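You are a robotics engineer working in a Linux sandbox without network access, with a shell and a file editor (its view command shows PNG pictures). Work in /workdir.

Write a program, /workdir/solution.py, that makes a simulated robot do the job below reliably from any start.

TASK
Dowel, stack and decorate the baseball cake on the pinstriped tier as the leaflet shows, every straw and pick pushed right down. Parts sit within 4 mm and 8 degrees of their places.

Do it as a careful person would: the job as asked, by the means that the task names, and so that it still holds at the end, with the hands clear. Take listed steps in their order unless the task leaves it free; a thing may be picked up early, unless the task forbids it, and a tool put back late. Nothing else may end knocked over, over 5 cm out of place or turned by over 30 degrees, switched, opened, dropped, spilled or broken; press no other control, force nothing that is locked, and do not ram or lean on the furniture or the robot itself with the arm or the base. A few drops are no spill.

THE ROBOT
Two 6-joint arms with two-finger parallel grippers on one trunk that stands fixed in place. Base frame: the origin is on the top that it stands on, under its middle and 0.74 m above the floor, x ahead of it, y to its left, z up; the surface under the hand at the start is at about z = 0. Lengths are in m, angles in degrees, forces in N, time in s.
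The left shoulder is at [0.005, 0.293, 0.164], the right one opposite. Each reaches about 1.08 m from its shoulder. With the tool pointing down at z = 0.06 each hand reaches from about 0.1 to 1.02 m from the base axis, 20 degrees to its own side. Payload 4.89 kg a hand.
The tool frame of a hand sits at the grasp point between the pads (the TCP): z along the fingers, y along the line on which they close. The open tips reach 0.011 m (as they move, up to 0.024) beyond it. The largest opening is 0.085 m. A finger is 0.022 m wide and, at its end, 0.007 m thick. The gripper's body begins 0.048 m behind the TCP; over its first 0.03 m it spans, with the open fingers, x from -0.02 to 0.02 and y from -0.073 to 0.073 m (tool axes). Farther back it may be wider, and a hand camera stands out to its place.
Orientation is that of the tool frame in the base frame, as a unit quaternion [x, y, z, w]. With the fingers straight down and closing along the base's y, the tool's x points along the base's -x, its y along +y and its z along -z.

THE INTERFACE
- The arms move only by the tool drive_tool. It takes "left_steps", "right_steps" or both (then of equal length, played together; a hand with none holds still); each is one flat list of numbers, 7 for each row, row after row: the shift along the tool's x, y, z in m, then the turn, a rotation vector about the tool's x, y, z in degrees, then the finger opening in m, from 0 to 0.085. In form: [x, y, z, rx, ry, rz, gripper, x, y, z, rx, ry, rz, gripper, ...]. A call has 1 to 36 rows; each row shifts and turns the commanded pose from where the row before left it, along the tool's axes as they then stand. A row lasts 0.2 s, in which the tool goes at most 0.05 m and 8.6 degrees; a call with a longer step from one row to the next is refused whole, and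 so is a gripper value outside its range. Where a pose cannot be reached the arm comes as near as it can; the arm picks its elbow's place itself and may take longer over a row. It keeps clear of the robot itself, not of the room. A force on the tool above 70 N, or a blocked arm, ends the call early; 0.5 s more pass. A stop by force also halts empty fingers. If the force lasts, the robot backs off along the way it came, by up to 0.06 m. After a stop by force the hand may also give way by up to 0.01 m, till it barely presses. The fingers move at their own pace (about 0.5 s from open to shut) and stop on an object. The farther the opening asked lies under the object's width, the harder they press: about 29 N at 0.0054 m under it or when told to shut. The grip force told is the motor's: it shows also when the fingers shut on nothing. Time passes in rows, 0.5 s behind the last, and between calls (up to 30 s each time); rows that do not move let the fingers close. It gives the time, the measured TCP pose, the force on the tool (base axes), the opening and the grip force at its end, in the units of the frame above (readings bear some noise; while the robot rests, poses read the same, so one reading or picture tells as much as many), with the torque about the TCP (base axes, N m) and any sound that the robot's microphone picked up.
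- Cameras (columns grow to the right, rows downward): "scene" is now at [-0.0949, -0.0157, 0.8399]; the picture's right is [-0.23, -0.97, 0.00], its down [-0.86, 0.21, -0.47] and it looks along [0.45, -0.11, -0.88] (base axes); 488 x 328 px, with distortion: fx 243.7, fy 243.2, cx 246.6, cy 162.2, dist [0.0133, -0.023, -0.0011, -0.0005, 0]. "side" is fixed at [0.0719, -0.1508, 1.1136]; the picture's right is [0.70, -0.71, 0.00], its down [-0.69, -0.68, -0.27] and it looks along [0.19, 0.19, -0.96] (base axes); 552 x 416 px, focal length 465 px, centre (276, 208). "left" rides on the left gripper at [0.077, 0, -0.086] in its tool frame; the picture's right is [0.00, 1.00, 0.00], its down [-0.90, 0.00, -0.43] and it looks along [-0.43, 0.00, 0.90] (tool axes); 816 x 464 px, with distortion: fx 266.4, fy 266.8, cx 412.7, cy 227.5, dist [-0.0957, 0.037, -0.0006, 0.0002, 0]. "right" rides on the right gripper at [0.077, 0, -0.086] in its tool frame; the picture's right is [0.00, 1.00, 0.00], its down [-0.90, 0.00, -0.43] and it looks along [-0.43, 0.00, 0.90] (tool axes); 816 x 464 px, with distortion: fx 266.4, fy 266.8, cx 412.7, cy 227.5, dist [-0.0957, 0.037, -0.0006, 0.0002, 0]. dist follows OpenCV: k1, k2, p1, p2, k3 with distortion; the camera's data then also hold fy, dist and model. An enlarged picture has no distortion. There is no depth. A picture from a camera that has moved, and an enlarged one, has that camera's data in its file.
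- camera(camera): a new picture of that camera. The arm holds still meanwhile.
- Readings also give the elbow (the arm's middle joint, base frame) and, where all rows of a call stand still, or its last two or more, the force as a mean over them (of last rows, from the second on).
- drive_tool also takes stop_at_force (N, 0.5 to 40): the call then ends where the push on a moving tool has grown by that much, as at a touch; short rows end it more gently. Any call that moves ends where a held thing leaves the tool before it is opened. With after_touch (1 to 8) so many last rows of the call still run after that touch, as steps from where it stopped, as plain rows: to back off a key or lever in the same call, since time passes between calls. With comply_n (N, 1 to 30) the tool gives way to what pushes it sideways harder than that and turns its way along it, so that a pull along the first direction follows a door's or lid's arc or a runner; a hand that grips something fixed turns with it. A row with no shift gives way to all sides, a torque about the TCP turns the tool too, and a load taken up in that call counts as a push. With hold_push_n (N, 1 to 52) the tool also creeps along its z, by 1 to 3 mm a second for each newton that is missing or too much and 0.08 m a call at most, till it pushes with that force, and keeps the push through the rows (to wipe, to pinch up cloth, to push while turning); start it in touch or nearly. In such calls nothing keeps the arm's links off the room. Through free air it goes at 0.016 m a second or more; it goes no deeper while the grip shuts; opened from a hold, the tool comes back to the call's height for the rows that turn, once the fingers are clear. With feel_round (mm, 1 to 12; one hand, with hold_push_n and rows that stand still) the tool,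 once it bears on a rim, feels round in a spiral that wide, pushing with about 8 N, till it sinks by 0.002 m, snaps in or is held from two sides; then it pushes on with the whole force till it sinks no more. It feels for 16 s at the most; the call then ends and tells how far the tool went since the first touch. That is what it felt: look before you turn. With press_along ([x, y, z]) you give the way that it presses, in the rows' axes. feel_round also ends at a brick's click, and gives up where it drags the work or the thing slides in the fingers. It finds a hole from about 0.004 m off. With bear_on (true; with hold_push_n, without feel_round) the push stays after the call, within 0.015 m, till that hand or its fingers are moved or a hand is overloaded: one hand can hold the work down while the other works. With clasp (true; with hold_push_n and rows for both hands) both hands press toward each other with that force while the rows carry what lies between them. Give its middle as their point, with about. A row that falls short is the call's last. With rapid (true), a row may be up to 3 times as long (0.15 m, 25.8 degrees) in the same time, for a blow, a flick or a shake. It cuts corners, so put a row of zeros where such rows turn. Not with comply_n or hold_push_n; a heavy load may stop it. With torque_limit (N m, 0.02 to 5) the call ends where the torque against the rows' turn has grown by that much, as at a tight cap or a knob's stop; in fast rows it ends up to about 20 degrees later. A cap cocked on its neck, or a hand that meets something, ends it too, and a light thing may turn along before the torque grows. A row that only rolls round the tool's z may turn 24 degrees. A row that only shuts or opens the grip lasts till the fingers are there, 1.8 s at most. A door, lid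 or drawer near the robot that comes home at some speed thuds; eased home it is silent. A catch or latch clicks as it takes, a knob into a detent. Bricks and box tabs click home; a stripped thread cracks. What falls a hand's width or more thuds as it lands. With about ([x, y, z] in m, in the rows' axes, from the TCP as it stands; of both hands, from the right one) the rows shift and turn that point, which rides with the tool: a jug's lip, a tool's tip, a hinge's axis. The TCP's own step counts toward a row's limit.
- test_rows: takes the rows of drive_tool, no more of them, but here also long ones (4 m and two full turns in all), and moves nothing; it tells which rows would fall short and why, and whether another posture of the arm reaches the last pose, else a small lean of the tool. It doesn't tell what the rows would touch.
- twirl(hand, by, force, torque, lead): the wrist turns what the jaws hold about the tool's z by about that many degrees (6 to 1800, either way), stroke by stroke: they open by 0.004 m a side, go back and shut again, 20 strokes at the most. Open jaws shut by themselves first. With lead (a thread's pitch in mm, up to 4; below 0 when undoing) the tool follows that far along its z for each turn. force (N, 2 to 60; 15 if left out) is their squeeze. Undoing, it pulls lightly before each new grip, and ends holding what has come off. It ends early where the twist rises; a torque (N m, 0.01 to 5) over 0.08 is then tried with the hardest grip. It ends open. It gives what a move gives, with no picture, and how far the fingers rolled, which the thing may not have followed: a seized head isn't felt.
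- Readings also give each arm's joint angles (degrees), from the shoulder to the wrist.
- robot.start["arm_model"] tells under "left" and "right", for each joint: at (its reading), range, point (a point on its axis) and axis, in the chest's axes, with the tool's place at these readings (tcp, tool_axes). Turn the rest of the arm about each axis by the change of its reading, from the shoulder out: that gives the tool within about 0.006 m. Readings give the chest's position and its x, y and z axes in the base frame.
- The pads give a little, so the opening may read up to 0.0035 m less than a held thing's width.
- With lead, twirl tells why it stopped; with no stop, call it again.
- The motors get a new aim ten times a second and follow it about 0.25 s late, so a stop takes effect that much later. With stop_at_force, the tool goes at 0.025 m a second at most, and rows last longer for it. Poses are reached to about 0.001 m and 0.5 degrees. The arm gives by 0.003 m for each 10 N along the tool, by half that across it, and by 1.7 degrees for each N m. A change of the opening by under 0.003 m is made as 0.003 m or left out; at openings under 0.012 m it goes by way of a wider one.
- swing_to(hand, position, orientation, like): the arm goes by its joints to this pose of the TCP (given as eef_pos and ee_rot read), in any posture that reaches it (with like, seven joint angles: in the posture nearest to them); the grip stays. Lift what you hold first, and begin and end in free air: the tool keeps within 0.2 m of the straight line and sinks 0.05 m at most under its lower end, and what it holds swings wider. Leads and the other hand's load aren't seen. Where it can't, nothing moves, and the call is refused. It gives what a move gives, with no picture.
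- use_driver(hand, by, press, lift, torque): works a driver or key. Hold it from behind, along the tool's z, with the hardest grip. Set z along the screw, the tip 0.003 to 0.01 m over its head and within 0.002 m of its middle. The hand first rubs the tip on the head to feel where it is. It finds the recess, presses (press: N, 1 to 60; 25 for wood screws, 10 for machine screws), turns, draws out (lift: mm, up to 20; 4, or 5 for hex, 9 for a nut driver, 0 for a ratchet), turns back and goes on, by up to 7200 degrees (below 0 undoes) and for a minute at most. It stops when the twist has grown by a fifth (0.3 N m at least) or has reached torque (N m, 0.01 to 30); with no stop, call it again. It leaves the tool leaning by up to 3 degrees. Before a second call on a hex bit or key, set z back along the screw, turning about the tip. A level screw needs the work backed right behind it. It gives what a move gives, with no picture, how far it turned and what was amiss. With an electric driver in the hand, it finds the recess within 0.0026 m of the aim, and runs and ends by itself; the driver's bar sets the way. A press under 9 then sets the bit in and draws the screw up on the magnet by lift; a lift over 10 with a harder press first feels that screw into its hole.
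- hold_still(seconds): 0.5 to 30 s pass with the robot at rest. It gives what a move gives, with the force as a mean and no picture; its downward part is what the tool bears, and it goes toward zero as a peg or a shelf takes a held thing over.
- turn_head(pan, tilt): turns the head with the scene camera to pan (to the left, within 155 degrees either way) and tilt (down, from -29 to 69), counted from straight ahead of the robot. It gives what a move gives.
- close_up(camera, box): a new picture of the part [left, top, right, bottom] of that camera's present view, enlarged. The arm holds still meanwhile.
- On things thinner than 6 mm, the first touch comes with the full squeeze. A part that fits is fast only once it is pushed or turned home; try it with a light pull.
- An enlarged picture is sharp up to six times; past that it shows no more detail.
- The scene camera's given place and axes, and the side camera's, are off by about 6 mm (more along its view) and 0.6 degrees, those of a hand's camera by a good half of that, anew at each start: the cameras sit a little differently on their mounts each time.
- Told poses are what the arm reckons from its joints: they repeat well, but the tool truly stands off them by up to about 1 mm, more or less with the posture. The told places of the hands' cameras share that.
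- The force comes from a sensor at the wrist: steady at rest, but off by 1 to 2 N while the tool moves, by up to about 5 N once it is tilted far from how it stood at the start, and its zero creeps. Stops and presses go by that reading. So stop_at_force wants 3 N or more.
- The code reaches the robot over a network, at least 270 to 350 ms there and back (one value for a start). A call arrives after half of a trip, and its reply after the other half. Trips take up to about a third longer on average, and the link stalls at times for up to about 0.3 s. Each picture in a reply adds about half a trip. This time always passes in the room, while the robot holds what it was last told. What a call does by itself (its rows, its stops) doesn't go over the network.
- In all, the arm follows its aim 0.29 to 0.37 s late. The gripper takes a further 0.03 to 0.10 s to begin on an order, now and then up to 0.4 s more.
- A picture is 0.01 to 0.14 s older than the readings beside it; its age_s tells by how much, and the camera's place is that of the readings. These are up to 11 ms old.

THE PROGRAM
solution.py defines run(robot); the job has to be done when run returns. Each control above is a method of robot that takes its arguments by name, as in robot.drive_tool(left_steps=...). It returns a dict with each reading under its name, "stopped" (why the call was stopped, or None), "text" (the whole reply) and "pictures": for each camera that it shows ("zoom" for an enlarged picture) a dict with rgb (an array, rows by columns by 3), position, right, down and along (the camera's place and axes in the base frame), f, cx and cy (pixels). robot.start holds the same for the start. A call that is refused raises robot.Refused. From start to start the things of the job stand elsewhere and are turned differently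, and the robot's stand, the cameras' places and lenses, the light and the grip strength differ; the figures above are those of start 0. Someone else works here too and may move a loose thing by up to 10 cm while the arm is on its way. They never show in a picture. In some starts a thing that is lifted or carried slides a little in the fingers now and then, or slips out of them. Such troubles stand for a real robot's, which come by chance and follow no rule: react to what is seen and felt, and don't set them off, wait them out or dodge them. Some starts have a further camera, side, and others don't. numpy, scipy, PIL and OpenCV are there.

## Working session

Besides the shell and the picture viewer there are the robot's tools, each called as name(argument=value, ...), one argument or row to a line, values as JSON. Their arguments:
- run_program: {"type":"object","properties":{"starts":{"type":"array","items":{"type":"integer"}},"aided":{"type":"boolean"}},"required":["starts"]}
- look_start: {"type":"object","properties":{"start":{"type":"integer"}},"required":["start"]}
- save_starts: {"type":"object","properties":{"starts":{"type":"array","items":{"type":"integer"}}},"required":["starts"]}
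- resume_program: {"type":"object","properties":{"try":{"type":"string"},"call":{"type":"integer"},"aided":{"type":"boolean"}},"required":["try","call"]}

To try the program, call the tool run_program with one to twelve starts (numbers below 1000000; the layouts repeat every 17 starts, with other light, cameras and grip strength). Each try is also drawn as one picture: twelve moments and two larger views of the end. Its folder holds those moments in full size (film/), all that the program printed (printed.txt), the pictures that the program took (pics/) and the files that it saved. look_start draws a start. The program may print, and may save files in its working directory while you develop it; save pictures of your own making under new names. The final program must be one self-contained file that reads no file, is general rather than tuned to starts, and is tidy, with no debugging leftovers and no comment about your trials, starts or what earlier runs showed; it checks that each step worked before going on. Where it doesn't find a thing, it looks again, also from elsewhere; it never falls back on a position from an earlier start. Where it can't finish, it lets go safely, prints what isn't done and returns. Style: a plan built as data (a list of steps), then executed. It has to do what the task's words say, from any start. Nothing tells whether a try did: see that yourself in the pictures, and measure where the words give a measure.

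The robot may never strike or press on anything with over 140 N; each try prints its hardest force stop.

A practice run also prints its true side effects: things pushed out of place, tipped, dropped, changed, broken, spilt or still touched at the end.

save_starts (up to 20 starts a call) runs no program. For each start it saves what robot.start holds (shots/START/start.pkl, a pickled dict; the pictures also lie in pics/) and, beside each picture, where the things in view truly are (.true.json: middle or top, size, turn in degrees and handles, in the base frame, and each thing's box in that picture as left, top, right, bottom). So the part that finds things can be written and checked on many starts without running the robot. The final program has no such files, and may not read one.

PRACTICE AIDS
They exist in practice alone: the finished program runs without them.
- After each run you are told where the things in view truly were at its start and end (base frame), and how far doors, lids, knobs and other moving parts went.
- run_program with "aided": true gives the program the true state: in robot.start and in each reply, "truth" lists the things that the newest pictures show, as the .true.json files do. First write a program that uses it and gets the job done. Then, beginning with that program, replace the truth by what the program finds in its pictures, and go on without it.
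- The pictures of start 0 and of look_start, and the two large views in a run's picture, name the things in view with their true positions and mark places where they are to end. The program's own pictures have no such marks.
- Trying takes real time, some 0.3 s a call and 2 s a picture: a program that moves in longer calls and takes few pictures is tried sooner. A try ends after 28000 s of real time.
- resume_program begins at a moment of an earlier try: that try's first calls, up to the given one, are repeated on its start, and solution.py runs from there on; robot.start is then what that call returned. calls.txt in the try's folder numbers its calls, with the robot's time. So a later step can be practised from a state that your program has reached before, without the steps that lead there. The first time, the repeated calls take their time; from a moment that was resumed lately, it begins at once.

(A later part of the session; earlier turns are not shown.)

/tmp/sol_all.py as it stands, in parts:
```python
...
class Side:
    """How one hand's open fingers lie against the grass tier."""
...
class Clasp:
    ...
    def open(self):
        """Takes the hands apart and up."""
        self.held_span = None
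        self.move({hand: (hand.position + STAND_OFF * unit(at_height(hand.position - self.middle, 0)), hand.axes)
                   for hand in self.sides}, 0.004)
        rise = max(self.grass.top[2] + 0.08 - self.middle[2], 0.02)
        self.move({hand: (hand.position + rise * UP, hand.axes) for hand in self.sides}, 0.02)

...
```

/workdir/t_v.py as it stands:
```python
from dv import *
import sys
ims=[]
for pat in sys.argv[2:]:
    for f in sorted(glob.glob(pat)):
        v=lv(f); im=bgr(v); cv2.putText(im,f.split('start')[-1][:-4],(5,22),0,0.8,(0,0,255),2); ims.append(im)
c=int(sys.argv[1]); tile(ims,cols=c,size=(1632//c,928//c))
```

```bash
cd /workdir; cat src/p8_grass.py
```

```text
# ---------------------------------------------------------------- the grass tier

CLASP_OPENING, CLASP_HEIGHT, CLASP_PUSH, STAND_OFF = 0.07, 0.031, 8.0, 0.012
CLASP_LEANS = (22, 26, 30, 38, 46, -12, -22)
CARRY_HEIGHT = 0.218
ROD_DITHER = [np.zeros(3)] + ring(0.0035, range(0, 360, 60)) + ring(0.0065, range(30, 390, 40))


@dataclass(frozen=True)
class Side:
    """How one hand's open fingers lie against the grass tier."""
    azimuth: float
    lean: float         # outward; above 0 with the camera on the inside, else on the outside

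    def pose(self, foot, twist=0.0, stand_off=0.0):
        sine, cosine = np.sin(np.radians(abs(self.lean))), np.cos(np.radians(self.lean))
        reach, azimuth = finger_reach(CLASP_OPENING), self.azimuth + twist
        radius = np.sqrt(GRASS_RADIUS ** 2 - CLASP_OPENING ** 2 / 4) + reach * sine + 0.011 * cosine - 0.004
        height = CLASP_HEIGHT + reach * cosine - 0.011 * sine
        return (foot + (radius + stand_off) * toward(azimuth) + height * UP,
                fingers_down(azimuth + 180 * (self.lean > 0), self.lean))

    def postures(self, arm, stations):
        return arm.solve(*map(np.array, zip(*(self.pose(*station) for station in stations))))


def clasp_stations(start, goal, twist):
    """The tier's way as (foot, twist, stand-off of the hands)."""
    high = [at_height(foot, CARRY_HEIGHT) for foot in (start, goal)]
    return [(start, 0, STAND_OFF), (start, 0, 0), (start + 0.09 * UP, 0, STAND_OFF),
            *((high[0] + share * (high[1] - high[0]), share * twist, 0) for share in np.linspace(0, 1, 5)),
            (goal + 0.05 * UP, twist, STAND_OFF), (goal, twist, 0), (goal, twist, STAND_OFF)]


def crowding(gap):
    """The cost of tight gaps; inf if one is too tight."""
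    cost = ((np.maximum(0.015 - gap, 0) / 0.005) ** 2).sum(-1)
    return np.where((gap < LEAST_GAP + 0.0005).any(-1), np.inf, cost)


def plan_clasp(rig, grass, goal, twist):
    """The best way to carry the tier between both hands, as (cost, sides, twist), or None."""
    stations, options = clasp_stations(grass.foot, goal, twist), []
    for hand, offset in zip(rig.hands, (0, 180)):
        sides = [Side(azimuth + offset, lean) for azimuth in range(0, 360, 6) for lean in CLASP_LEANS]
        joints = np.array([side.postures(hand.arm, stations) for side in sides])
        fluent = np.flatnonzero(abs(np.diff(joints, axis=1)).max((1, 2)) < 60)
        space = hand.space([grass], partner=False)
        gap = space.gaps(joints[fluent].reshape(-1, 6), CLASP_OPENING).reshape(-1, len(stations), LOAD + 1).min(1)
        gap[:, HOUSING] = np.minimum(gap[:, HOUSING], space.shoulder_gap(hand.joints[0], joints[fluent, -1, 0]))
        cost = crowding(gap) + np.maximum(25 - joints[fluent, :, 2].min(1), 0) / 5
        options.append([(c + 3 * (sides[i].lean < 0) + abs(abs(sides[i].lean) - 36) / 20, sides[i], joints[i])
                        for c, i in zip(cost, fluent) if np.isfinite(c)])
    pairs = [(a, b) for a, b in itertools.product(*options)
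             if b[1].azimuth - a[1].azimuth == 180 and max(a[1].lean, b[1].lean) > 0]
    best = None
    for a, b in sorted(pairs, key=lambda pair: pair[0][0] + pair[1][0]):
        if best and best[0] <= a[0] + b[0]:
            break
        bodies = [hand.arm.body(option[2], CLASP_OPENING)[:2] for hand, option in zip(rig.hands, (a, b))]
        gap = gap_between(*bodies[0], *bodies[1]).min()
        cost = a[0] + b[0] + (max(0.03 - gap, 0) / 0.01) ** 2
        if gap > 0.008 and (best is None or cost < best[0]):
            best = (cost, (a[1], b[1]), twist)
    return best


def best_clasp(rig):
    """The cost, the hands' sides and the turn for stacking the grass tier."""
    grass, base = rig.the('grass'), rig.the('base')
    least = wrap(base.yaw - grass.yaw, 120)
    plans = [plan_clasp(rig, grass, base.top, twist)
             for twist in (least, least - 120 * np.sign(least)) if abs(twist) < 95]
    return min(filter(None, plans), key=lambda plan: plan[0] + abs(plan[2]) / 20, default=(np.inf, None, 0))


def rehearse_grass(rig):
    grass, base = rig.the('grass'), rig.the('base')
    cost = 0.0 if grass.placed else best_clasp(rig)[0]
    grass.foot, grass.yaw, grass.on = base.top, base.yaw, base
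    return cost


class Clasp:
    """Both hands, with the grass tier between their open fingers."""

    def __init__(self, rig, sides):
        self.rig, self.sides, self.grass = rig, dict(zip(rig.hands, sides)), rig.the('grass')
        self.eye = min(rig.hands, key=lambda hand: abs(self.sides[hand].lean - 28))
        self.held_span = None

    middle = property(lambda self: (self.rig.left.position + self.rig.right.position) / 2)
    span = property(lambda self: apart(self.rig.left.position, self.rig.right.position))
    force = property(lambda self: self.rig.left.force + self.rig.right.force)

    def poses(self, rise, stand_off):
        return {hand: side.pose(self.grass.foot + rise * UP, 0, stand_off) for hand, side in self.sides.items()}

    def move(self, poses, step, **options):
        """Takes each hand straight to its pose."""
        for _ in range(4):
            way = max(np.linalg.norm(position - hand.position) for hand, (position, _) in poses.items())
            shares = np.r_[eased(np.array([0, way / step + 1e-6])), 1, 1]
            stopped = self.rig.drive({hand: hand.between(*pose, shares) for hand, pose in poses.items()},
                                     **options)
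            self.eye.check(stopped)
            if not stopped:
                return

    def sight(self):
        """Notes where the tier stands, by a picture from between the fingers."""
        view = close_up(self.eye, self.grass.top, 0.07)
        keepv(view, 'clasp')  # dev
        seen = fit_tier(view, self.grass, 0.007)
        if seen is None:
            raise Trouble('the grass tier is not where it was')
        note('grass', ((seen.foot - self.grass.foot) * 1000).round(1), round(seen.yaw - self.grass.yaw, 1))  # dev
        self.grass.foot = seen.foot

    def sight_held(self):
        """Notes how far the held tier has sunk and turned between the hands; tells whether it was seen."""
        view = close_up(self.eye, self.grass.top - 0.008 * UP, 0.06)
        keepv(view, 'held_grass')  # dev
        seen = fit_squeezed_grass(view, self.grass)
        if seen:
            note('held', ((seen.foot - self.grass.foot) * 1000).round(1), round(seen.yaw - self.grass.yaw, 1), seen.foot, round(seen.yaw, 1), brief(tr(self.rig, 'grass')))  # dev
            self.grass.foot, self.grass.yaw = at_height(self.grass.foot, seen.foot[2]), seen.yaw
        return seen is not None

    def reach(self):
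        """Brings the hands above the tier."""
        above = {hand: hand.arm.solve(*pose)[0] for hand, pose in self.poses(0.09, STAND_OFF).items()}
        first, second = sorted(above, key=lambda hand: -hand.arm.distance(self.grass.foot))
        for hand in above:
            hand.opening = CLASP_OPENING
        second.make_way(np.linspace(first.joints, above[first], 8))
        first.travel(above[first])
        if second.way_to(above[second])[1] < -0.005:
            first.make_way(densely(second.way_to(above[second], partner=False)[0] or [above[second]] * 2)[::-3])
            second.travel(above[second])
            first.travel(above[first], shoo=False)
        else:
            second.travel(above[second], shoo=False)

    def close(self):
        """Lowers the hands beside the tier and presses them against it."""
        self.sight()
        self.move(self.poses(0, STAND_OFF), 0.004, stop_at_force=5)
        self.sight()
        self.move(self.poses(0, 0.002), 0.002)
        for _ in range(3):
            self.play(np.zeros(3), 0.0, np.zeros(12))
            across = unit(self.rig.left.position - self.rig.right.position)
            if (self.rig.left.force - self.rig.right.force) @ across / 2 > 0.7 * CLASP_PUSH:
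                self.held_span = self.span
                return
        raise Trouble('the hands find nothing between them')

    def open(self):
        """Takes the hands apart and up."""
        self.held_span = None
        self.move({hand: (hand.position + STAND_OFF * unit(at_height(hand.position - self.middle, 0)), hand.axes)
                   for hand in self.sides}, 0.004)
        rise = max(self.grass.top[2] + 0.08 - self.middle[2], 0.02)
        self.move({hand: (hand.position + rise * UP, hand.axes) for hand in self.sides}, 0.02)

    def play(self, shift, twist, parts):
        """One call that shifts and turns the tier in these parts, with both hands pressing on it."""
        rig, grass, steps = self.rig, self.grass, {}
        for hand in rig.hands:
            axes, rows = hand.axes, []
            for part in parts:
                rows += [*(axes.T @ shift * part), *(axes.T @ UP * twist * part), CLASP_OPENING]
                axes = turn('z', twist * part) @ axes
            steps[f'{hand.name}_steps'] = np.round(rows, 6).tolist()
        about = rig.right.axes.T @ (grass.foot + CLASP_HEIGHT * UP - rig.right.position)
        before, axes = self.middle, self.eye.axes
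        stopped = rig.call('drive_tool', **steps, about=about.tolist(), clasp=True,
                           hold_push_n=CLASP_PUSH)['stopped']
        turned = heading((self.eye.axes @ axes.T)[:, 0])
        grass.foot = self.middle + turn('z', turned) @ (grass.foot - before)
        grass.yaw += turned
        note('carry', (stopped or '')[:30], grass.foot, round(self.span * 1000, 1), rig.left.force, rig.right.force)  # dev
        if self.held_span and self.span < self.held_span - 0.008:
            self.note_fall()
        self.eye.check(stopped)
        return stopped

    def note_fall(self):
        base = self.rig.the('base')
        self.held_span = None
        if apart(self.grass.foot, base.foot) < 0.012:
            self.grass.foot, self.grass.on = base.top, base
        else:
            self.grass.foot = at_height(self.grass.foot, 0.0)
        raise Trouble('the grass tier has slipped out')

    def carry(self, foot, yaw=None, step=0.007):
        """Takes the tier straight to this place and yaw, in short legs."""
        for _ in range(24):
            shift, twist = foot - self.grass.foot, 0.0 if yaw is None else yaw - self.grass.yaw
            rows = max(np.linalg.norm(shift) / step, abs(twist) / 1.5, 1e-6)
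            legs = np.ceil(rows / 14)
            parts = np.diff(eased(np.array([0, rows / legs])), prepend=0) / legs
            if not self.play(shift, twist, parts) and legs == 1:
                break
        if np.linalg.norm(foot - self.grass.foot) > 0.006:
            raise Trouble('the hands fall short with the grass tier')

    def lift(self, height, step=0.007):
        self.carry(at_height(self.grass.foot, height), step=step)

    def lower(self, height, step):
        """Goes down in steps, giving way sideways, till something takes the weight; tells whether it did."""
        free, aim = self.force, self.grass.foot.copy()
        while aim[2] > height + 1e-4:
            push = self.force - free
            if np.hypot(*push[:2]) > 2:
                aim += 0.0007 * unit(at_height(push, 0))
            aim[2] = max(aim[2] - step, height)
            self.carry(aim, step=0.004)
            if (self.force - free)[2] > 3.5:
                return True
        return False

    def bring_over(self, foot, yaw):
        """Takes the tier to a place high above this one, checking on the way that it is still held well."""
        for place, place_yaw in ((self.grass.foot, self.grass.yaw), (foot, yaw)):
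            self.carry(at_height(place, CARRY_HEIGHT), place_yaw)
            if not self.sight_held():
                raise Trouble('the grass tier is not seen between the hands')
            if self.grass.foot[2] < CARRY_HEIGHT - 0.004:
                self.lift(CARRY_HEIGHT)

    def thread(self, rod, yaw):
        """Lowers the tier over the rod."""
        for offset in ROD_DITHER:
            self.carry(rod.top + offset + 0.007 * UP, yaw, step=0.003)
            if not self.lower(rod.top[2] - 0.01, 0.0017):
                self.lower(BASE_TOP + 0.026, 0.008)
                if self.grass.foot[2] < BASE_TOP + 0.035:
                    return
            self.lift(rod.top[2] + 0.009, step=0.004)
            self.sight_held()
        raise Trouble('the grass tier does not find the rod')

    def land(self, height, yaw):
        """Sets the tier down, softly, from a little above."""
        if self.sight_held():
            self.carry(at_height(self.grass.foot, height + 0.006), yaw, step=0.004)
        self.lower(height - 0.004, 0.0013)
        self.grass.foot = at_height(self.grass.foot, height)

    def put_back(self, start):
        if apart(self.grass.foot, start.foot) > 0.01:
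            self.lift(CARRY_HEIGHT + 0.01)
            self.carry(at_height(start.foot, CARRY_HEIGHT + 0.01), start.yaw)
        self.lift(min(self.grass.foot[2], start.foot[2] + 0.03))
        self.land(start.foot[2], start.yaw)


def sits_right(tier, base, period):
    return (tier.placed and apart(tier.foot, base.foot) < 0.005
            and abs(wrap(tier.yaw - base.yaw, period)) < 5)


def move_grass(rig):
    """Carries the grass tier onto the base tier, or only turns it if it is there already."""
    grass, base, rod = rig.the('grass'), rig.the('base'), rig.the('rod')
    _, sides, twist = best_clasp(rig)
    if sides is None:
        raise Trouble('the hands cannot both get at the grass tier')
    note(sides, twist)  # dev
    clasp, yaw = Clasp(rig, sides), grass.yaw + twist
    clasp.reach()
    start = replace(grass)
    try:
        clasp.close()
        clasp.lift(start.foot[2] + 0.012, step=0.003)
        if not grass.placed:
            clasp.bring_over(rod.foot, yaw)
            clasp.thread(rod, yaw)
        clasp.land(BASE_TOP, yaw)
        grass.on = base
    except Trouble:
        if clasp.held_span:
            clasp.put_back(start)
        raise
    finally:
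        clasp.open()


def stack_grass(rig):
    grass, base = rig.the('grass'), rig.the('base')
    examine(rig.hands, grass)
    if not sits_right(grass, base, 120):
        move_grass(rig)
        examine(rig.hands, grass)
    note('stacked', (grass.foot - base.foot)[:2] * 1000, wrap(grass.yaw - base.yaw, 120), brief(tr(rig, 'grass', 'pinstr')))  # dev
    if not sits_right(grass, base, 120):
        raise Trouble('the grass tier does not sit right')
```

```bash
cd /workdir; for d in runs/03[4-8]_start*; do echo "$d $(grep -h 'Side(' $d/log.txt | cut -c6-110 | sed 's/Side(azimuth=//g; s/lean=//g' | tr '\n' ' ') $(grep -c 'slipped' $d/log.txt)"; done; for s in 37 40 43 45; do echo "--- $s"; awk '/== grass tier/{f=1} f' runs/038_start$s/log.txt | grep -E "carry|held" | cut -c1-130 | head -12; done
```

```text
runs/034_start12  0
runs/034_start4  0
runs/034_start6 (114, -22), 294, 30)) 41.849834280788485  0
runs/035_start6 (114, -22), 294, 30)) 41.7899019895852  0
runs/036_start12  0
runs/036_start4  0
runs/036_start6 (120, -12), 300, 38)) 41.8309997316544  0
runs/037_start4  0
runs/038_start36 (102, -12), 282, 26)) -10.446775733350364  1
runs/038_start37 (96, 22), 276, -12)) -0.3038482369229314  0
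runs/038_start38 (102, -12), 282, 30)) -7.92360871256713  0
runs/038_start40 (120, -12), 300, 38)) 42.12413068943033  1
runs/038_start41 (102, -12), 282, 26)) -3.371808805199379  0
runs/038_start42 (96, -12), 276, 26)) -8.804915492212444  1
runs/038_start43 (114, -12), 294, 30)) 3.0631403087412252  0
runs/038_start44 (210, 30), 390, 26)) -61.879408197537444  0
runs/038_start45 (186, 30), 366, 22)) 15.908580153136313  0
runs/038_start46  0
runs/038_start52 (120, -12), 300, 38)) -6.910375196001581  0
runs/038_start56 (108, -12), 288, 38)) -1.5812798003684918 (132, -12), 312, 30)) -3.1128464479666604  0
--- 37
 312 carry  [ 0.3438  0.2673 -0.0002] 116.4 [-0.4  7.  -0.9] [ 1.7 -7.5  0.7]
 314 carry  [0.344  0.2672 0.011 ] 115.4 [-1.4  8.2 -2.7] [ 1.5 -8.2 -2.7]
 318 carry  [0.3438 0.2669 0.0805] 115.2 [-1.5  8.7 -2.6] [ 1.6 -8.4 -2.3]
 321 carry  [0.3435 0.2676 0.1492] 115.0 [-1.4  6.4 -3. ] [ 1.9 -6.6 -2.2]
 324 carry  [0.344  0.2669 0.2177] 114.9 [-1.4  8.5 -2.8] [ 1.1 -8.3 -2. ]
 324 held [-1.1  1.2 -0.6] 1.9 [0.3429 0.2681 0.2171] 61.4 gras[0.344, 0.267, 0.248] y-89.0 t0 z[0.217, 0.279]
 328 carry  [0.3485 0.1917 0.218 ] 116.3 [-1.2  6.3 -2.1] [ 1.2 -6.1 -2.4]
 332 carry  [0.3519 0.1156 0.218 ] 117.1 [-0.8  5.4 -2.4] [ 0.7 -5.1 -2.3]
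 335 carry  [0.3567 0.0404 0.2187] 116.7 [-0.6  5.6 -1.6] [ 0.4 -4.7 -2.2]
 339 carry  [ 0.3605 -0.0352  0.2177] 116.8 [-0.8  5.  -2.1] [ 0.2 -4.8 -2.3]
 339 held [ -0.9   0.7 -16.3] 2.9 [ 0.3596 -0.0344  0.2014] 62.0 gras[0.361, -0.034, 0.233] y-88.0 t2 z[0.199, 0.266]
 342 carry  [ 0.3609 -0.0358  0.218 ] 115.4 [-0.9  6.4 -2.5] [ 0.7 -6.3 -2.7]
--- 40
 311 carry  [0.4178 0.242  0.    ] 118.4 [-3.4  7.2  0.9] [ 3.9 -5.7  1.5]
 313 carry  [0.4182 0.2423 0.0118] 117.5 [-3.7  6.7 -2.7] [ 3.2 -6.  -0.5]
 316 carry  [0.4176 0.2419 0.0797] 117.5 [-4.   6.8 -2.2] [ 3.3 -5.4 -0.8]
 320 carry  [0.4184 0.2417 0.1491] 117.2 [-4.7  8.8 -2.5] [ 4.  -7.5 -0.6]
 323 carry  [0.4176 0.243  0.2184] 117.5 [-3.8  6.9 -2.3] [ 3.2 -5.6 -0.7]
 323 held [-0.5 -2.  -0.9] -1.3 [0.4172 0.2411 0.2174] 75.7 gras[0.418, 0.243, 0.248] y-75.0 t1 z[0.216, 0.281]
 328 carry  [0.3969 0.1543 0.2173] 117.0 [-5.7  6.1 -2.2] [ 5.  -4.1  0. ]
 332 carry  [0.3767 0.0657 0.218 ] 116.7 [-7.9  4.5 -2. ] [ 7.1 -3.5 -0.3]
 336 carry  [ 0.3553 -0.024   0.2176] 117.0 [-8.1  2.3 -1.6] [ 7.7 -2.  -0.4]
 336 held [ 0.3 -1.  -3.1] -0.3 [ 0.3556 -0.0249  0.2145] 118.8 gras[0.355, -0.024, 0.246] y-32.0 t1 z[0.213, 0.279]
 339 carry  [ 0.3543 -0.0239  0.2066] 116.8 [-7.7  2.5 -1.7] [ 6.9 -2.5 -0.2]
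 340 carry  [ 0.3542 -0.0243  0.205 ] 116.8 [-7.4  2.  -1.6] [ 6.6 -1.9 -0.7]
--- 43
 337 carry  [0.4324 0.145  0.    ] 116.9 [-2.7  6.5  0.9] [ 1.8 -6.5  0.4]
 339 carry  [0.4327 0.145  0.0108] 116.2 [-3.   8.1 -1.7] [ 2.1 -6.  -2.2]
 342 carry  [0.4327 0.1453 0.0803] 116.0 [-2.9  8.1 -2.1] [ 2.3 -6.2 -2.6]
 346 carry  [0.4328 0.145  0.1482] 115.9 [-3.1  9.2 -2.1] [ 2.5 -6.9 -2.3]
 349 carry  [0.4328 0.1452 0.219 ] 116.0 [-3.2  7.4 -2.2] [ 1.5 -5.6 -1.3]
 349 held [-0.2 -0.7 -0.4] -1.7 [0.4326 0.1445 0.2186] 55.2 gras[0.433, 0.145, 0.25] y-95.0 t0 z[0.218, 0.281]
 354 carry  [0.419  0.0553 0.2185] 118.8 [-2.2  5.6 -1.9] [ 1.  -3.1 -1.2]
 358 carry  [ 0.4051 -0.0342  0.2182] 118.7 [-2.4  5.1 -1.3] [ 1.5 -2.2 -1.3]
 362 carry  [ 0.3907 -0.1236  0.2195] 123.1 [-0.1  1.9  0.9] [-1.1  1.4  0.2]
 362 held [  1.   -0.6 -18.8] 1.0 [ 0.3917 -0.1241  0.2007] 60.8 gras[0.391, -0.122, 0.23] y-89.0 t2 z[0.196, 0.263]
 365 carry  [ 0.3906 -0.1235  0.2164] 118.7 [-1.8  4.6 -2.3] [ 0.9 -2.8 -2.6]
 367 carry  [ 0.3914 -0.1241  0.2064] 116.6 [-3.3  7.6 -1. ] [ 2.5 -5.2 -1.6]
--- 45
 328 carry  [0.3514 0.1813 0.0004] 119.5 [-4.9  0.7 -0.1] [9.3 1.1 1. ]
 330 carry  [0.3513 0.1812 0.0108] 118.6 [-7.   0.9 -2.9] [ 9.2  1.  -1.8]
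 334 carry  [0.351  0.1811 0.0801] 118.0 [-6.5  0.9 -2.7] [ 9.5  0.9 -2.2]
 337 carry  [0.3516 0.1815 0.1492] 117.8 [-5.6  1.2 -2.8] [ 8.5  0.3 -1.9]
 341 carry  [0.3504 0.1813 0.2173] 117.7 [-6.9  1.4 -2.4] [ 9.4  0.4 -1.7]
 341 held [ 0.7 -0.3 -0.8] -1.7 [0.3511 0.181  0.2165] 39.4 gras[0.35, 0.181, 0.247] y-110.0 t0 z[0.216, 0.279]
 346 carry  [0.3364 0.0946 0.2177] 117.5 [-6.4 -0.4 -2.8] [ 9.5  1.6 -2.2]
 350 carry  [0.322  0.0078 0.2177] 117.4 [-7.9 -1.  -2.8] [10.9  3.  -1.7]
 354 carry  [ 0.3073 -0.0795  0.2184] 117.2 [-6.8 -2.1 -2.3] [ 9.8  3.5 -2. ]
 354 held [ 0.6 -0.1 -1.5] -0.1 [ 0.3079 -0.0796  0.2169] 57.3 gras[0.307, -0.08, 0.248] y-93.0 t1 z[0.216, 0.28]
 357 carry  [ 0.3071 -0.0792  0.2061] 117.3 [-6.8 -2.6 -0.2] [ 9.3  3.1 -1.5]
 358 carry  [ 0.3072 -0.0794  0.2043] 117.0 [-6.4 -1.8  0.5] [ 9.9  3.1 -1.6]
```

```bash
cd /workdir; python3 t_v.py 3 'runs/038_start42/03[6-9]*' 'runs/038_start36/03[6-9]*' 'runs/038_start36/04[0-3]*'; ls runs/038_start36/film runs/038_start42/film
```

```text
runs/038_start36/film:
00_0s.png
01_42s.png
02_70s.png
03_93s.png
04_120s.png
05_157s.png
06_199s.png
07_255s.png
08_325s.png
09_404s.png
10_502s.png
11_611s.png

runs/038_start42/film:
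00_0s.png
01_38s.png
02_61s.png
03_84s.png
04_109s.png
05_133s.png
06_173s.png
07_211s.png
08_274s.png
09_321s.png
10_406s.png
11_466s.png
```

View /workdir/v/a.png

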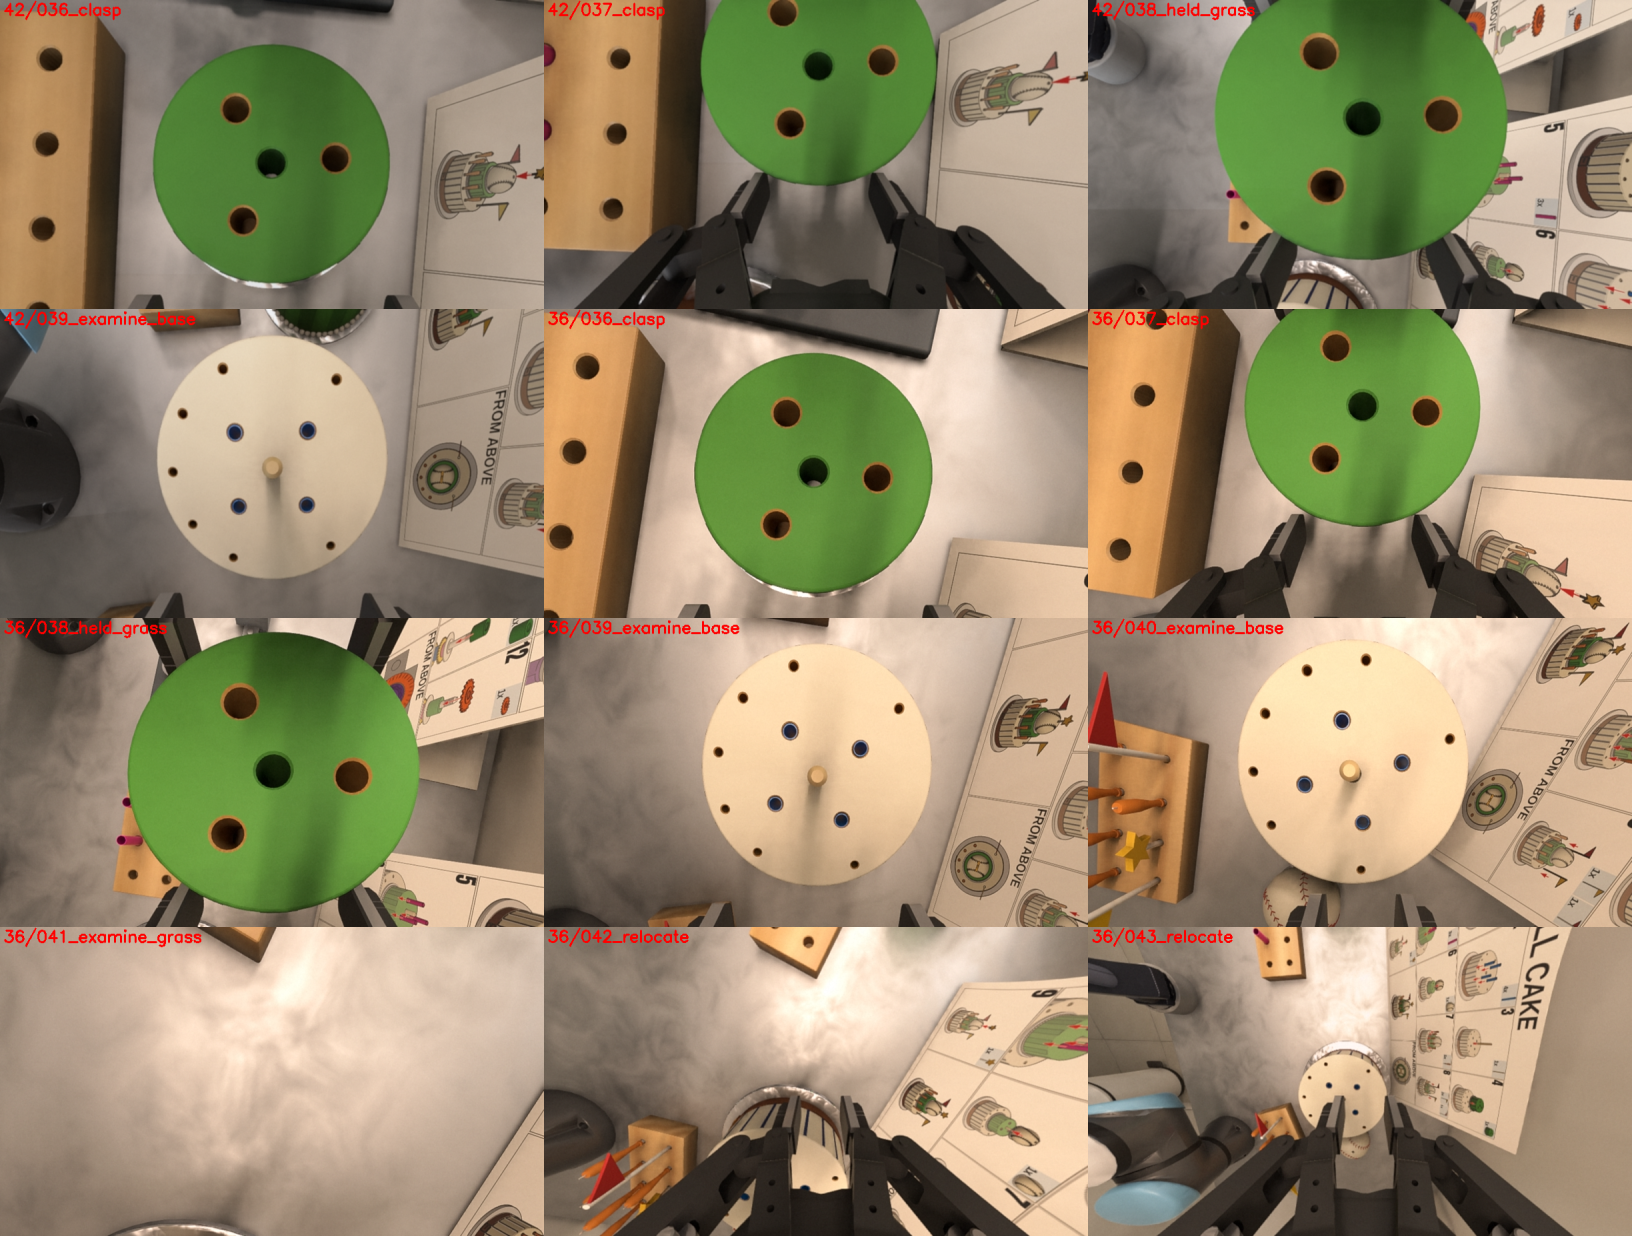

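```bash
cd /workdir; python3 - <<'E'
import re,glob,numpy as np
for d in sorted(glob.glob('runs/03[5-8]_start*')):
    L=open(d+'/log.txt').read().split('\n'); out=[]; sides=None; n=0
    for l in L:
        if 'Side(' in l: sides=re.findall(r'-?\d+\.?\d*',l)[1:6]; az=float(sides[0]); out=[]; n=0
        if ' carry ' in l and n<2:
            x=[float(v) for v in re.findall(r'-?\d+\.?\d*(?:e-?\d+)?',l[l.index('['):])]
            fl,fr=np.array(x[4:7]),np.array(x[7:10])
            out.append('%.0f:%.1f/%.1f(%.1f)'%(x[2]*1000,np.hypot(*fl[:2]),np.hypot(*fr[:2]),x[3]))
        if ' held ' in l and n<2: n+=1; out.append('|%s|'%re.findall(r'-?\d+\.?\d*',l)[3])
    if sides: print(d[5:],sides[:4],sides[4][:5]); print('    ',' '.join(out))
E
```

```text
035_start6 ['114', '-22', '294', '30'] 41.78
     0:7.9/7.1(-2.6) 14:7.6/8.6(-2.5) 14:6.7/8.4(-4.9) 14:4.9/5.9(-6.3) 13:2.1/2.1(-2.6) |0.244| 14:3.2/3.5(-5.8) 15:9.0/9.5(-4.1) 14:4.4/5.2(-7.8) 14:8.2/9.8(-3.9) 60:6.8/7.9(-2.5) 60:7.3/7.7(-5.4) 59:4.4/4.8(-0.6) |0.2091|
036_start6 ['120', '-12', '300', '38'] 41.83
     0:7.0/8.2(118.1) 11:6.9/7.3(117.4) 80:7.7/8.5(117.5) 149:7.4/8.1(117.2) 218:6.4/8.1(116.9) |-2.3| 217:9.3/8.8(116.3) 217:9.1/8.8(115.7) 218:8.5/8.6(115.5) |-2.|
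038_start36 ['102', '-12', '282', '26'] -10.4
     -0:6.0/8.0(117.3) 11:7.4/8.0(116.7) 80:7.0/7.4(116.5) 149:8.2/8.1(116.1) 218:5.7/6.4(116.4) |-1.2| 218:5.4/5.4(118.0) 219:1.2/1.4(106.9)
038_start37 ['96', '22', '276', '-12'] -0.30
     -0:7.0/7.7(116.4) 11:8.3/8.3(115.4) 80:8.8/8.6(115.2) 149:6.6/6.9(115.0) 218:8.6/8.4(114.9) |-0.6| 218:6.4/6.2(116.3) 218:5.5/5.1(117.1) 219:5.6/4.7(116.7) 218:5.1/4.8(116.8) |-16.3|
038_start38 ['102', '-12', '282', '30'] -7.92
     -0:7.9/7.1(117.7) 11:8.7/9.2(116.9) 80:8.4/9.1(116.7) 149:8.1/8.7(116.5) 218:7.6/7.6(116.2) |-0.4| 218:5.2/4.5(117.9) 218:5.8/5.7(118.3) 218:4.3/3.8(119.3) 218:4.0/3.4(119.8) |-22.7|
038_start40 ['120', '-12', '300', '38'] 42.12
     0:8.0/6.9(118.4) 12:7.7/6.8(117.5) 80:7.9/6.3(117.5) 149:10.0/8.5(117.2) 218:7.9/6.4(117.5) |-0.9| 217:8.3/6.5(117.0) 218:9.1/7.9(116.7) 218:8.4/8.0(117.0) |-3.1|
038_start41 ['102', '-12', '282', '26'] -3.37
     0:7.1/6.1(116.3) 11:9.4/7.7(115.8) 80:8.1/6.8(115.3) 149:9.3/7.9(115.0) 218:8.7/6.9(115.0) |-0.3| 218:5.9/4.0(116.9) 218:6.3/4.1(117.7) 218:7.1/4.9(116.4) |-3.4|
038_start42 ['96', '-12', '276', '26'] -8.80
     0:5.7/9.1(117.1) 11:6.5/9.3(116.5) 80:6.5/9.5(115.9) 149:5.7/9.6(116.3) 218:7.3/9.7(116.0) |-2.2| 217:0.7/4.9(108.9)
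038_start43 ['114', '-12', '294', '30'] 3.063
     0:7.0/6.7(116.9) 11:8.6/6.4(116.2) 80:8.6/6.6(116.0) 148:9.7/7.3(115.9) 219:8.1/5.8(116.0) |-0.4| 218:6.0/3.3(118.8) 218:5.6/2.7(118.7) 220:1.9/1.8(123.1) |-18.8|
038_start44 ['210', '30', '390', '26'] -61.8
     0:5.9/7.5(120.5) 11:5.9/6.8(119.5) 80:7.4/9.1(119.2) 149:8.2/9.3(118.8) 218:7.4/7.9(118.7) |-0.1| 218:7.2/8.9(118.7) 218:6.5/7.4(118.7) 218:7.2/8.4(118.7) 218:6.8/8.1(118.8) |-1.4|
038_start45 ['186', '30', '366', '22'] 15.90
     0:4.9/9.4(119.5) 11:7.1/9.3(118.6) 80:6.6/9.5(118.0) 149:5.7/8.5(117.8) 217:7.0/9.4(117.7) |-0.8| 218:6.4/9.6(117.5) 218:8.0/11.3(117.4) 218:7.1/10.4(117.2) |-1.5|
038_start52 ['120', '-12', '300', '38'] -6.91
     0:6.6/5.9(118.2) 11:8.6/6.4(117.3) 80:8.3/5.1(117.4) 150:8.3/5.8(117.3) 218:10.0/7.6(117.1) |-0.5| 218:9.6/6.6(116.8) 218:10.7/7.3(116.4) 218:9.7/7.1(116.5) |-0.6|
038_start56 ['132', '-12', '312', '30'] -3.11
     -0:6.8/4.8(116.8) -0:9.1/6.4(116.3) 11:9.3/7.1(115.8) 80:7.9/6.1(115.8) 149:8.0/5.8(116.0) 218:9.9/7.7(115.9) |-0.8| 218:8.9/6.5(115.5) 218:8.6/6.6(115.9) 218:8.8/6.4(115.3) |0.4|
```

```bash
cd /workdir; sed -n '/^class Room/,$p' src/p1_arm.py | head -150; grep -n "LEAST_GAP" src/p1_arm.py | head -3
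```

```text
class Room:
    """The fixed surroundings, as limits beyond which the bench is not known to be free."""
    right_wall: float = -9.0
    back_wall: float = 0.7
    leaflet_foot: float = 9.0
    leaflet_end: float = -9.0
    neighbour: float = 9.0

    def gap(self, points):
        x, y, z = np.moveaxis(points, -1, 0)
        leaflet = np.maximum.reduce([0.89 * (self.leaflet_foot + 0.5 * z - x), z - 0.27,
                                     self.leaflet_end - y])
        tray = np.maximum.reduce([self.neighbour - y, 0.7 * (self.neighbour - y + z - 0.025),
                                  z - 0.085, 0.2 - x])
        kit = np.maximum.reduce([self.neighbour + 0.15 - y, z - 0.2, 0.22 - x])
        return np.minimum.reduce([z, y - self.right_wall, self.back_wall - x, leaflet, tray, kit])


def densely(path):
    """Postures close together along a path."""
    return np.concatenate([np.linspace(a, b, int(abs(b - a)[:5].max() / 1.5 + abs(b - a)[5] / 8) + 2)
                           for a, b in zip(path, path[1:])])


@dataclass
class Space:
    """Everything that one arm has to keep clear of."""
    arm: Arm
    room: Room
    posts: list
    other: tuple = None

    def gaps(self, joints, opening, load=None):
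        """The smallest gap of each group of links in each posture; some count for less."""
        joints = np.atleast_2d(joints)
        gaps = np.full((len(joints), LOAD + 1), -1.0)
        valid = np.flatnonzero(np.isfinite(joints).all(1))
        for chunk in np.array_split(valid, len(valid) // 300 + 1):
            if len(chunk):
                gaps[chunk] = self._gaps(*self.arm.body(joints[chunk], opening, load))
        return gaps

    def _gaps(self, centres, radii, groups):
        gap = np.minimum(self.room.gap(centres), gap_to_posts(centres, self.posts + MAST)) - radii
        gap[:, groups == HOUSING] *= 2
        if self.other is not None:
            gap = np.minimum(gap, 0.6 * gap_between(centres, radii, *self.other) + 0.004)
        hand, trunk = groups >= GRIPPER, groups <= UPPER_ARM
        own = np.minimum(
            gap_between(centres[:, hand], radii[hand], centres[:, trunk], radii[trunk]),
            gap_to_posts(centres[:, hand], [self.arm.column()]) - radii[hand])
        gap[:, hand] = np.minimum(gap[:, hand], 0.7 * own + 0.004)
        return np.stack([gap[:, groups == g].min(1, initial=1.0) for g in range(LOAD + 1)], 1)

    def shoulder_gap(self, start, goals):
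        """The smallest gap that the shoulder passes when the first joint turns to each goal."""
        turns = np.arange(-180, 181)
        centres, radii, groups = self.arm.body([(start + t, 0, 90, 90, 90, 0) for t in turns], 0.0)
        housing = groups == HOUSING
        gap = 2 * (gap_to_posts(centres[:, housing], self.posts) - radii[housing]).min(1)
        passed = np.r_[np.minimum.accumulate(gap[180::-1])[:0:-1], np.minimum.accumulate(gap[180:])]
        passed = np.where(passed > gap[180] - 0.002, gap, passed)
        return np.interp(np.nan_to_num(goals) - start, turns, passed)

    def route(self, start, goal, opening, load=None):
        """A short list of postures with free straight joint moves between, and its spare room."""
        ends = self.gaps([start, goal], opening, load).min(0)
        wanted = np.minimum(ends - 0.002, [0.015, 0.015, 0.02, 0.025, 0.02])
        legs = {}

        def leg(a, b):
            key = (a.tobytes(), b.tobytes())
            if key not in legs:
                legs[key] = self.gaps(densely([a, b]), opening, load).min(0)
            return legs[key]

        best, best_slack = None, -np.inf
        for path in self._paths(start, goal):
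            gaps = np.min([leg(a, b) for a, b in zip(path, path[1:])], axis=0)
            slack = (gaps - wanted)[1:].min() + 0.2 * min(gaps[HOUSING] - wanted[HOUSING], 0)
            if slack > best_slack and (gaps >= np.minimum(wanted, LEAST_GAP)).all():
                best, best_slack = path, slack
                if slack >= 0:
                    break
        return best, best_slack

    def _paths(self, start, goal):
        """Ways to try, the shortest first: direct, raised at either end, turning separately."""
        paths = []
        for a, b in itertools.product([start] + self._above(start), [goal] + self._above(goal)):
            for middle in ([], [np.r_[b[0], a[1:]]], [np.r_[a[0], b[1:]]], [np.r_[a[:5], b[5]]],
                           [np.r_[b[:5], a[5]]]):
                path = [start, a, *middle, b, goal]
                paths.append([q for i, q in enumerate(path) if i == 0 or q is not path[i - 1]])
        return sorted(paths, key=lambda p: sum(abs(b - a).max() + 5 for a, b in zip(p, p[1:])))

    def _above(self, joints):
        """Postures with the tool higher up than in this one, also drawn in or pushed out."""
        (tcp,), (axes,) = self.arm.poses(joints)
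        out = unit(at_height(tcp - self.arm.SHOULDER * self.arm.mirror, 0))
        places = [tcp + rise * UP + shift * out for rise, shift in
                  ((0.06, 0), (0.14, 0), (0.25, 0), (0.1, -0.08), (0.2, -0.2), (0.15, 0.12))]
        return [q for q in self.arm.solve(places, axes) if np.isfinite(q).all()]
59:LEAST_GAP = np.array([-0.001, 0.002, 0.002, 0.002, 0.002])
291:            if slack > best_slack and (gaps >= np.minimum(wanted, LEAST_GAP)).all():
```

```bash
cd /workdir; cat src/p9_ball.py src/p9m_room.py; awk '/== ball/{f=1} f' runs/038_start52/log.txt | cut -c1-200 | head -14; grep measured runs/038_start52/log.txt
```

```text
# ---------------------------------------------------------------- the ball

BALL_OPENING, BALL_PINCH, BALL_SQUEEZE = 0.085, 0.0765, 9.0
BALL_GRIP, BALL_LOOK = 0.024, 0.07      # from the ball's middle back to the TCP


def ball_job(rig):
    ball, grass, rod = rig.the('ball'), rig.the('grass'), rig.the('rod')
    pick = Visit(ball.foot + BALL_MIDDLE * UP, CARRY_HEIGHT, BALL_OPENING, [ball.top], [ball], back=BALL_GRIP)
    place = Visit(at_height(rod.foot, grass.top[2] + BALL_MIDDLE), CARRY_HEIGHT - grass.top[2], BALL_OPENING,
                  [], [ball], back=BALL_GRIP)
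    return Job(pick, place, turns=[rig.the('base').yaw - ball.yaw], tilts=(0, 6, -6, 11, -11), tilt_axis='x')


def rehearse_ball(rig):
    ball, grass = rig.the('ball'), rig.the('grass')
    cost = 0.0 if ball.placed else least_cost(rig, ball_job(rig))
    ball.foot, ball.yaw, ball.on = grass.top, rig.the('base').yaw, grass
    return cost


def behind(top, axes, distance):
    """The TCP's place at this distance from the middle of a ball with this top."""
    return top + (BALL_MIDDLE - BALL_TOP) * UP - distance * axes[:, 2]


def sight_rod(stance):
    """Where the rod's top is, as seen from the pose from which the hand will also see the ball's top."""
    hand, axes, rod = stance.hand, stance.place_axes, stance.hand.rig.the('rod')
    hand.travel(stance.placing[-1])
    try:
        hand.go(behind(rod.top, axes, BALL_LOOK), axes, step=0.005, stop_at_force=5)
        view = close_up(hand, [rod.top, rod.top - 0.03 * UP], 0.025)
    finally:
        hand.rise(0.04)
    seen, score = fit_stick(view, rod)
    keepv(view, 'rod_top')  # dev
    note('rod', round(score, 2), ((seen.foot - rod.foot) * 1000).round(1))  # dev
    if score < 0.2:
        raise Trouble('the rod is not where it was')
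    return seen.top


def sight_ball(hand, ball):
    view = close_up(hand, ball.top, 0.03)
    keepv(view, 'pre_ball')  # dev
    seen = fit_tier(view, ball, 0.006)
    if seen is None:
        raise Trouble('the ball is not where it was')
    note('ball', ((seen.foot - ball.foot) * 1000).round(1))  # dev
    ball.foot = seen.foot


def pinch_ball(hand, axes, ball):
    """Centres the ball between the fingers, works them well down its sides and shuts them gently."""
    hand.feel(behind(ball.top, axes, BALL_GRIP - 0.006), axes)
    hand.go(hand.position - 0.001 * axes[:, 2])
    hand.grip(BALL_PINCH + 0.0025)
    hand.grip(BALL_OPENING)
    across = at_height(axes[:, 1], 0)
    ball.foot = ball.foot + across * ((hand.position - ball.foot - BALL_MIDDLE * UP) @ axes[:, 1]) / (across @ across)
    hand.feel(behind(ball.top, axes, BALL_GRIP - 0.01), axes, force=9)
    hand.grip(BALL_PINCH)
    note('pinch', (axes.T @ (hand.position - ball.foot - BALL_MIDDLE * UP) * 1000).round(1), hand.width, hand.squeeze)  # dev
    if hand.squeeze < BALL_SQUEEZE:
        hand.grip(BALL_PINCH - 0.003)
        note('pinch', hand.width, hand.squeeze)  # dev
    if not hand.gripping:
        raise Trouble('the fingers have missed the ball')


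def take_ball(stance):
    """Takes the ball, which is wider than the fingers open, above its widest part and lifts it straight up."""
    hand, axes, ball = stance.hand, stance.pick_axes, stance.hand.rig.the('ball')
    hand.travel(stance.picking[1])
    try:
        sight_ball(hand, ball)
        hand.go(behind(ball.top, axes, BALL_LOOK), axes, step=0.005, stop_at_force=4)
        sight_ball(hand, ball)
        hand.go(behind(ball.top, axes, BALL_GRIP + 0.012), axes, step=0.003, stop_at_force=4)
        pinch_ball(hand, axes, ball)
        hand.take(ball)
        hand.rise(0.03, step=0.004)
        hand.rise(CARRY_HEIGHT - 0.03, step=0.012)
    except Trouble:
        if not (hand.held and hand.gripping):
            hand.release(BALL_OPENING)
            hand.go(at_height(hand.position, max(hand.position[2], 0.16)))
        raise


def thread_ball(hand, axes, rod_top, seat):
    """Lowers the held ball over the rod till it sits at the height `seat`."""
    for offset in ROD_DITHER:
        level = rod_top + offset - axes @ hand.hold
        touched = (hand.feel(level + 0.008 * UP, axes, step=0.003)
                   or hand.feel(level - 0.008 * UP, axes, step=0.0008))
        note('thread', touched, ((hand.position - level) * 1000).round(1), hand.squeeze)  # dev
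        if not touched:
            hand.feel(level + (seat - rod_top[2] - 0.004) * UP, axes, force=4)
            note('seat', hand.held_foot, hand.squeeze, hand.force)  # dev
            if hand.held_foot[2] < seat + 0.012:
                return
        hand.go(level + 0.014 * UP, step=0.004)
    raise Trouble('the ball does not find the rod')


def leave_ball(hand):
    hand.release(BALL_OPENING)
    hand.go(hand.position - 0.07 * hand.axes[:, 2], step=0.012)


def return_ball(stance):
    """Sets the held ball down where it stood."""
    hand, spot = stance.hand, stance.job.pick.tcp(stance.pick_axes)
    if apart(hand.position, spot) > 0.015:
        hand.go(at_height(hand.position, spot[2] + CARRY_HEIGHT), step=0.008)
        hand.travel(stance.picking[-1], pace=0.4)
    hand.go(at_height(hand.position, spot[2] + 0.015), step=0.012)
    hand.feel(at_height(hand.position, spot[2] - 0.005))
    leave_ball(hand)


def stack_ball(rig):
    ball, grass, base = rig.the('ball'), rig.the('grass'), rig.the('base')
    if not ball.placed:
        examine(rig.hands, ball)
        stance = choose_stance(rig, ball_job(rig))
        hand = stance.hand
        hand.opening = BALL_OPENING
        rod_top = sight_rod(stance)
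        try:
            take_ball(stance)
            hand.travel(stance.placing[-1], pace=0.4)
            thread_ball(hand, stance.place_axes, rod_top, grass.top[2])
        except Trouble:
            if hand.held and hand.gripping:
                return_ball(stance)
            raise
        ball.foot, ball.yaw, ball.on = at_height(hand.held_foot, grass.top[2]), base.yaw, grass
        leave_ball(hand)
    examine(rig.hands, ball)
    note('stacked', (ball.foot - base.foot)[:2] * 1000, wrap(ball.yaw - base.yaw), brief(tr(rig, 'baseball', 'pinstr')))  # dev
    if apart(ball.foot, base.foot) > 0.006 or abs(wrap(ball.yaw - base.yaw)) > 7:
        raise Trouble('the ball does not sit right')


# ---------------------------------------------------------------- making room

BOARD_RADIUS, PUSH_RADIUS, PUSH_HEIGHT, PUSH_OPENING = 0.123, 0.131, 0.0275, 0.03
TOO_TIGHT = 16


def rehearse(rig, steps, spot):
    """The costs of as many of the steps in a row as the arms could do with the cake at this spot."""
    base, saved = rig.the('base'), [replace(thing) for thing in rig.things]
    rig.shift(base, replace(base, foot=spot))
    costs = list(itertools.takewhile(lambda cost: cost < TOO_TIGHT,
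                                     (step.rehearse(rig, *step.arguments) for step in steps)))
    for thing, was in zip(rig.things, saved):
        vars(thing).update(vars(was))
    return costs


def way_is_free(rig, spot):
    """Whether the cake's board can slide straight to this spot."""
    base, room = rig.the('base'), rig.room
    posts = [p for thing in rig.things if thing not in (base, *rig.riders(base)) for p in thing.posts()]
    way = np.linspace(base.foot, spot, 12) + 0.005 * UP
    gaps = np.minimum.reduce([gap_to_posts(way, posts + MAST + [hand.arm.column() for hand in rig.hands]),
                              room.leaflet_foot - way[:, 0], way[:, 1] - room.right_wall,
                              room.neighbour - way[:, 1]]) - BOARD_RADIUS
    return gaps.min() > min(0.008, gaps[0] - 0.001)


def push_job(rig, spot):
    """The fingers stand behind the board, leaning away from the cake."""
    base = rig.the('base')
    behind_board = -(PUSH_RADIUS + 0.014) * unit(spot - base.foot)
    return Job(Visit(base.foot + behind_board + 0.042 * UP, 0.16, PUSH_OPENING, []),
               Visit(spot + behind_board + 0.042 * UP, 0.16, PUSH_OPENING, [], [base, *rig.riders(base)]),
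               [heading(behind_board)], [0], tilts=(-6,))


def slide_cake(rig, spot):
    base = rig.the('base')
    way, stance = unit(spot - base.foot), choose_stance(rig, push_job(rig, spot))
    hand, axes, start = stance.hand, stance.pick_axes, stance.job.pick.spot
    hand.opening = PUSH_OPENING
    hand.travel(stance.picking[-1])
    try:
        hand.go(start, axes, step=0.008, stop_at_force=6)
        hand.go(at_height(start, PUSH_HEIGHT), axes, step=0.002, stop_at_force=4)
        if hand.position[2] > PUSH_HEIGHT + 0.003:
            raise Trouble('the fingers do not get down beside the board')
        hand.go(at_height(spot - PUSH_RADIUS * way, PUSH_HEIGHT), axes, step=0.003, stop_at_force=18)
    except Trouble:
        rig.barred_ways.append(way)
        raise
    finally:
        pushed = max((hand.position - base.foot) @ way + PUSH_RADIUS, 0)
        note('pushed', pushed, hand.force, hand.position)  # dev
        rig.shift(base, replace(base, foot=base.foot + pushed * way))
        hand.go(hand.position - 0.014 * way * (pushed > 0) + 0.005 * UP, step=0.005)
        hand.rise(stance.job.place.rise)
    examine(rig.hands, base)


def make_room(rig, steps):
    """If the cake stands too near a shoulder for the next step, slides it to where most steps can be done."""
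    foot = rig.the('base').foot
    if rehearse(rig, steps[:1], foot):
        return
    ticks = np.arange(-0.165, 0.17, 0.015)
    shifts = [np.array([x, y, 0]) for x in ticks for y in ticks if 0.02 < np.hypot(x, y) < 0.17]
    spots = [foot + shift for shift in shifts if all(unit(shift) @ way < 0.995 for way in rig.barred_ways)]
    merits = [(sum(TOO_TIGHT + 4 - cost for cost in rehearse(rig, steps, spot)) - 200 * apart(spot, foot), spot)
              for spot in spots if way_is_free(rig, spot) and least_cost(rig, push_job(rig, spot)) < TOO_TIGHT]
    merit, spot = max(merits, key=lambda pair: pair[0], default=(-np.inf, foot))
    note('room', len(merits), merit, spot - foot)  # dev
    if merit > -200 * apart(spot, foot):
        slide_cake(rig, spot)
 499 == ball
 505 measure ball 0.95 [0. 0.]
 510 stance right 0.1 0
 520 rod 0.59 [1.3 0.9 0. ]
 525 ball [ 0.4 -0.2  0. ]
 534 TROUBLE the ball is not where it was
 534 == ball
 538 measure base 0.96 [0. 0.]
 543 measure ball 0.12 [22. 24.]
 549 measure ball 0.97 [0. 0.]
 549 TROUBLE no arm can get there
 549 == ball
 554 measure base 0.97 [0. 0.]
 554 room 51 -4.24264068711923 [0.015 0.015 0.   ]
  84 measured base [ 0.3296 -0.0119] 179.0 grass [0.4159 0.2209] 65.9 rack [ 0.2533 -0.2849] 61.0 rack [0.254  0.2418] 92.5 ball [ 0.5775 -0.2311] 110.5 Room(right_wall=-0.5394368191228521, back_wall=0.7, leaflet_foot=0.5218666666666667, leaflet_end=-0.12787923216830402, neighbour=0.36868757319855094)
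```

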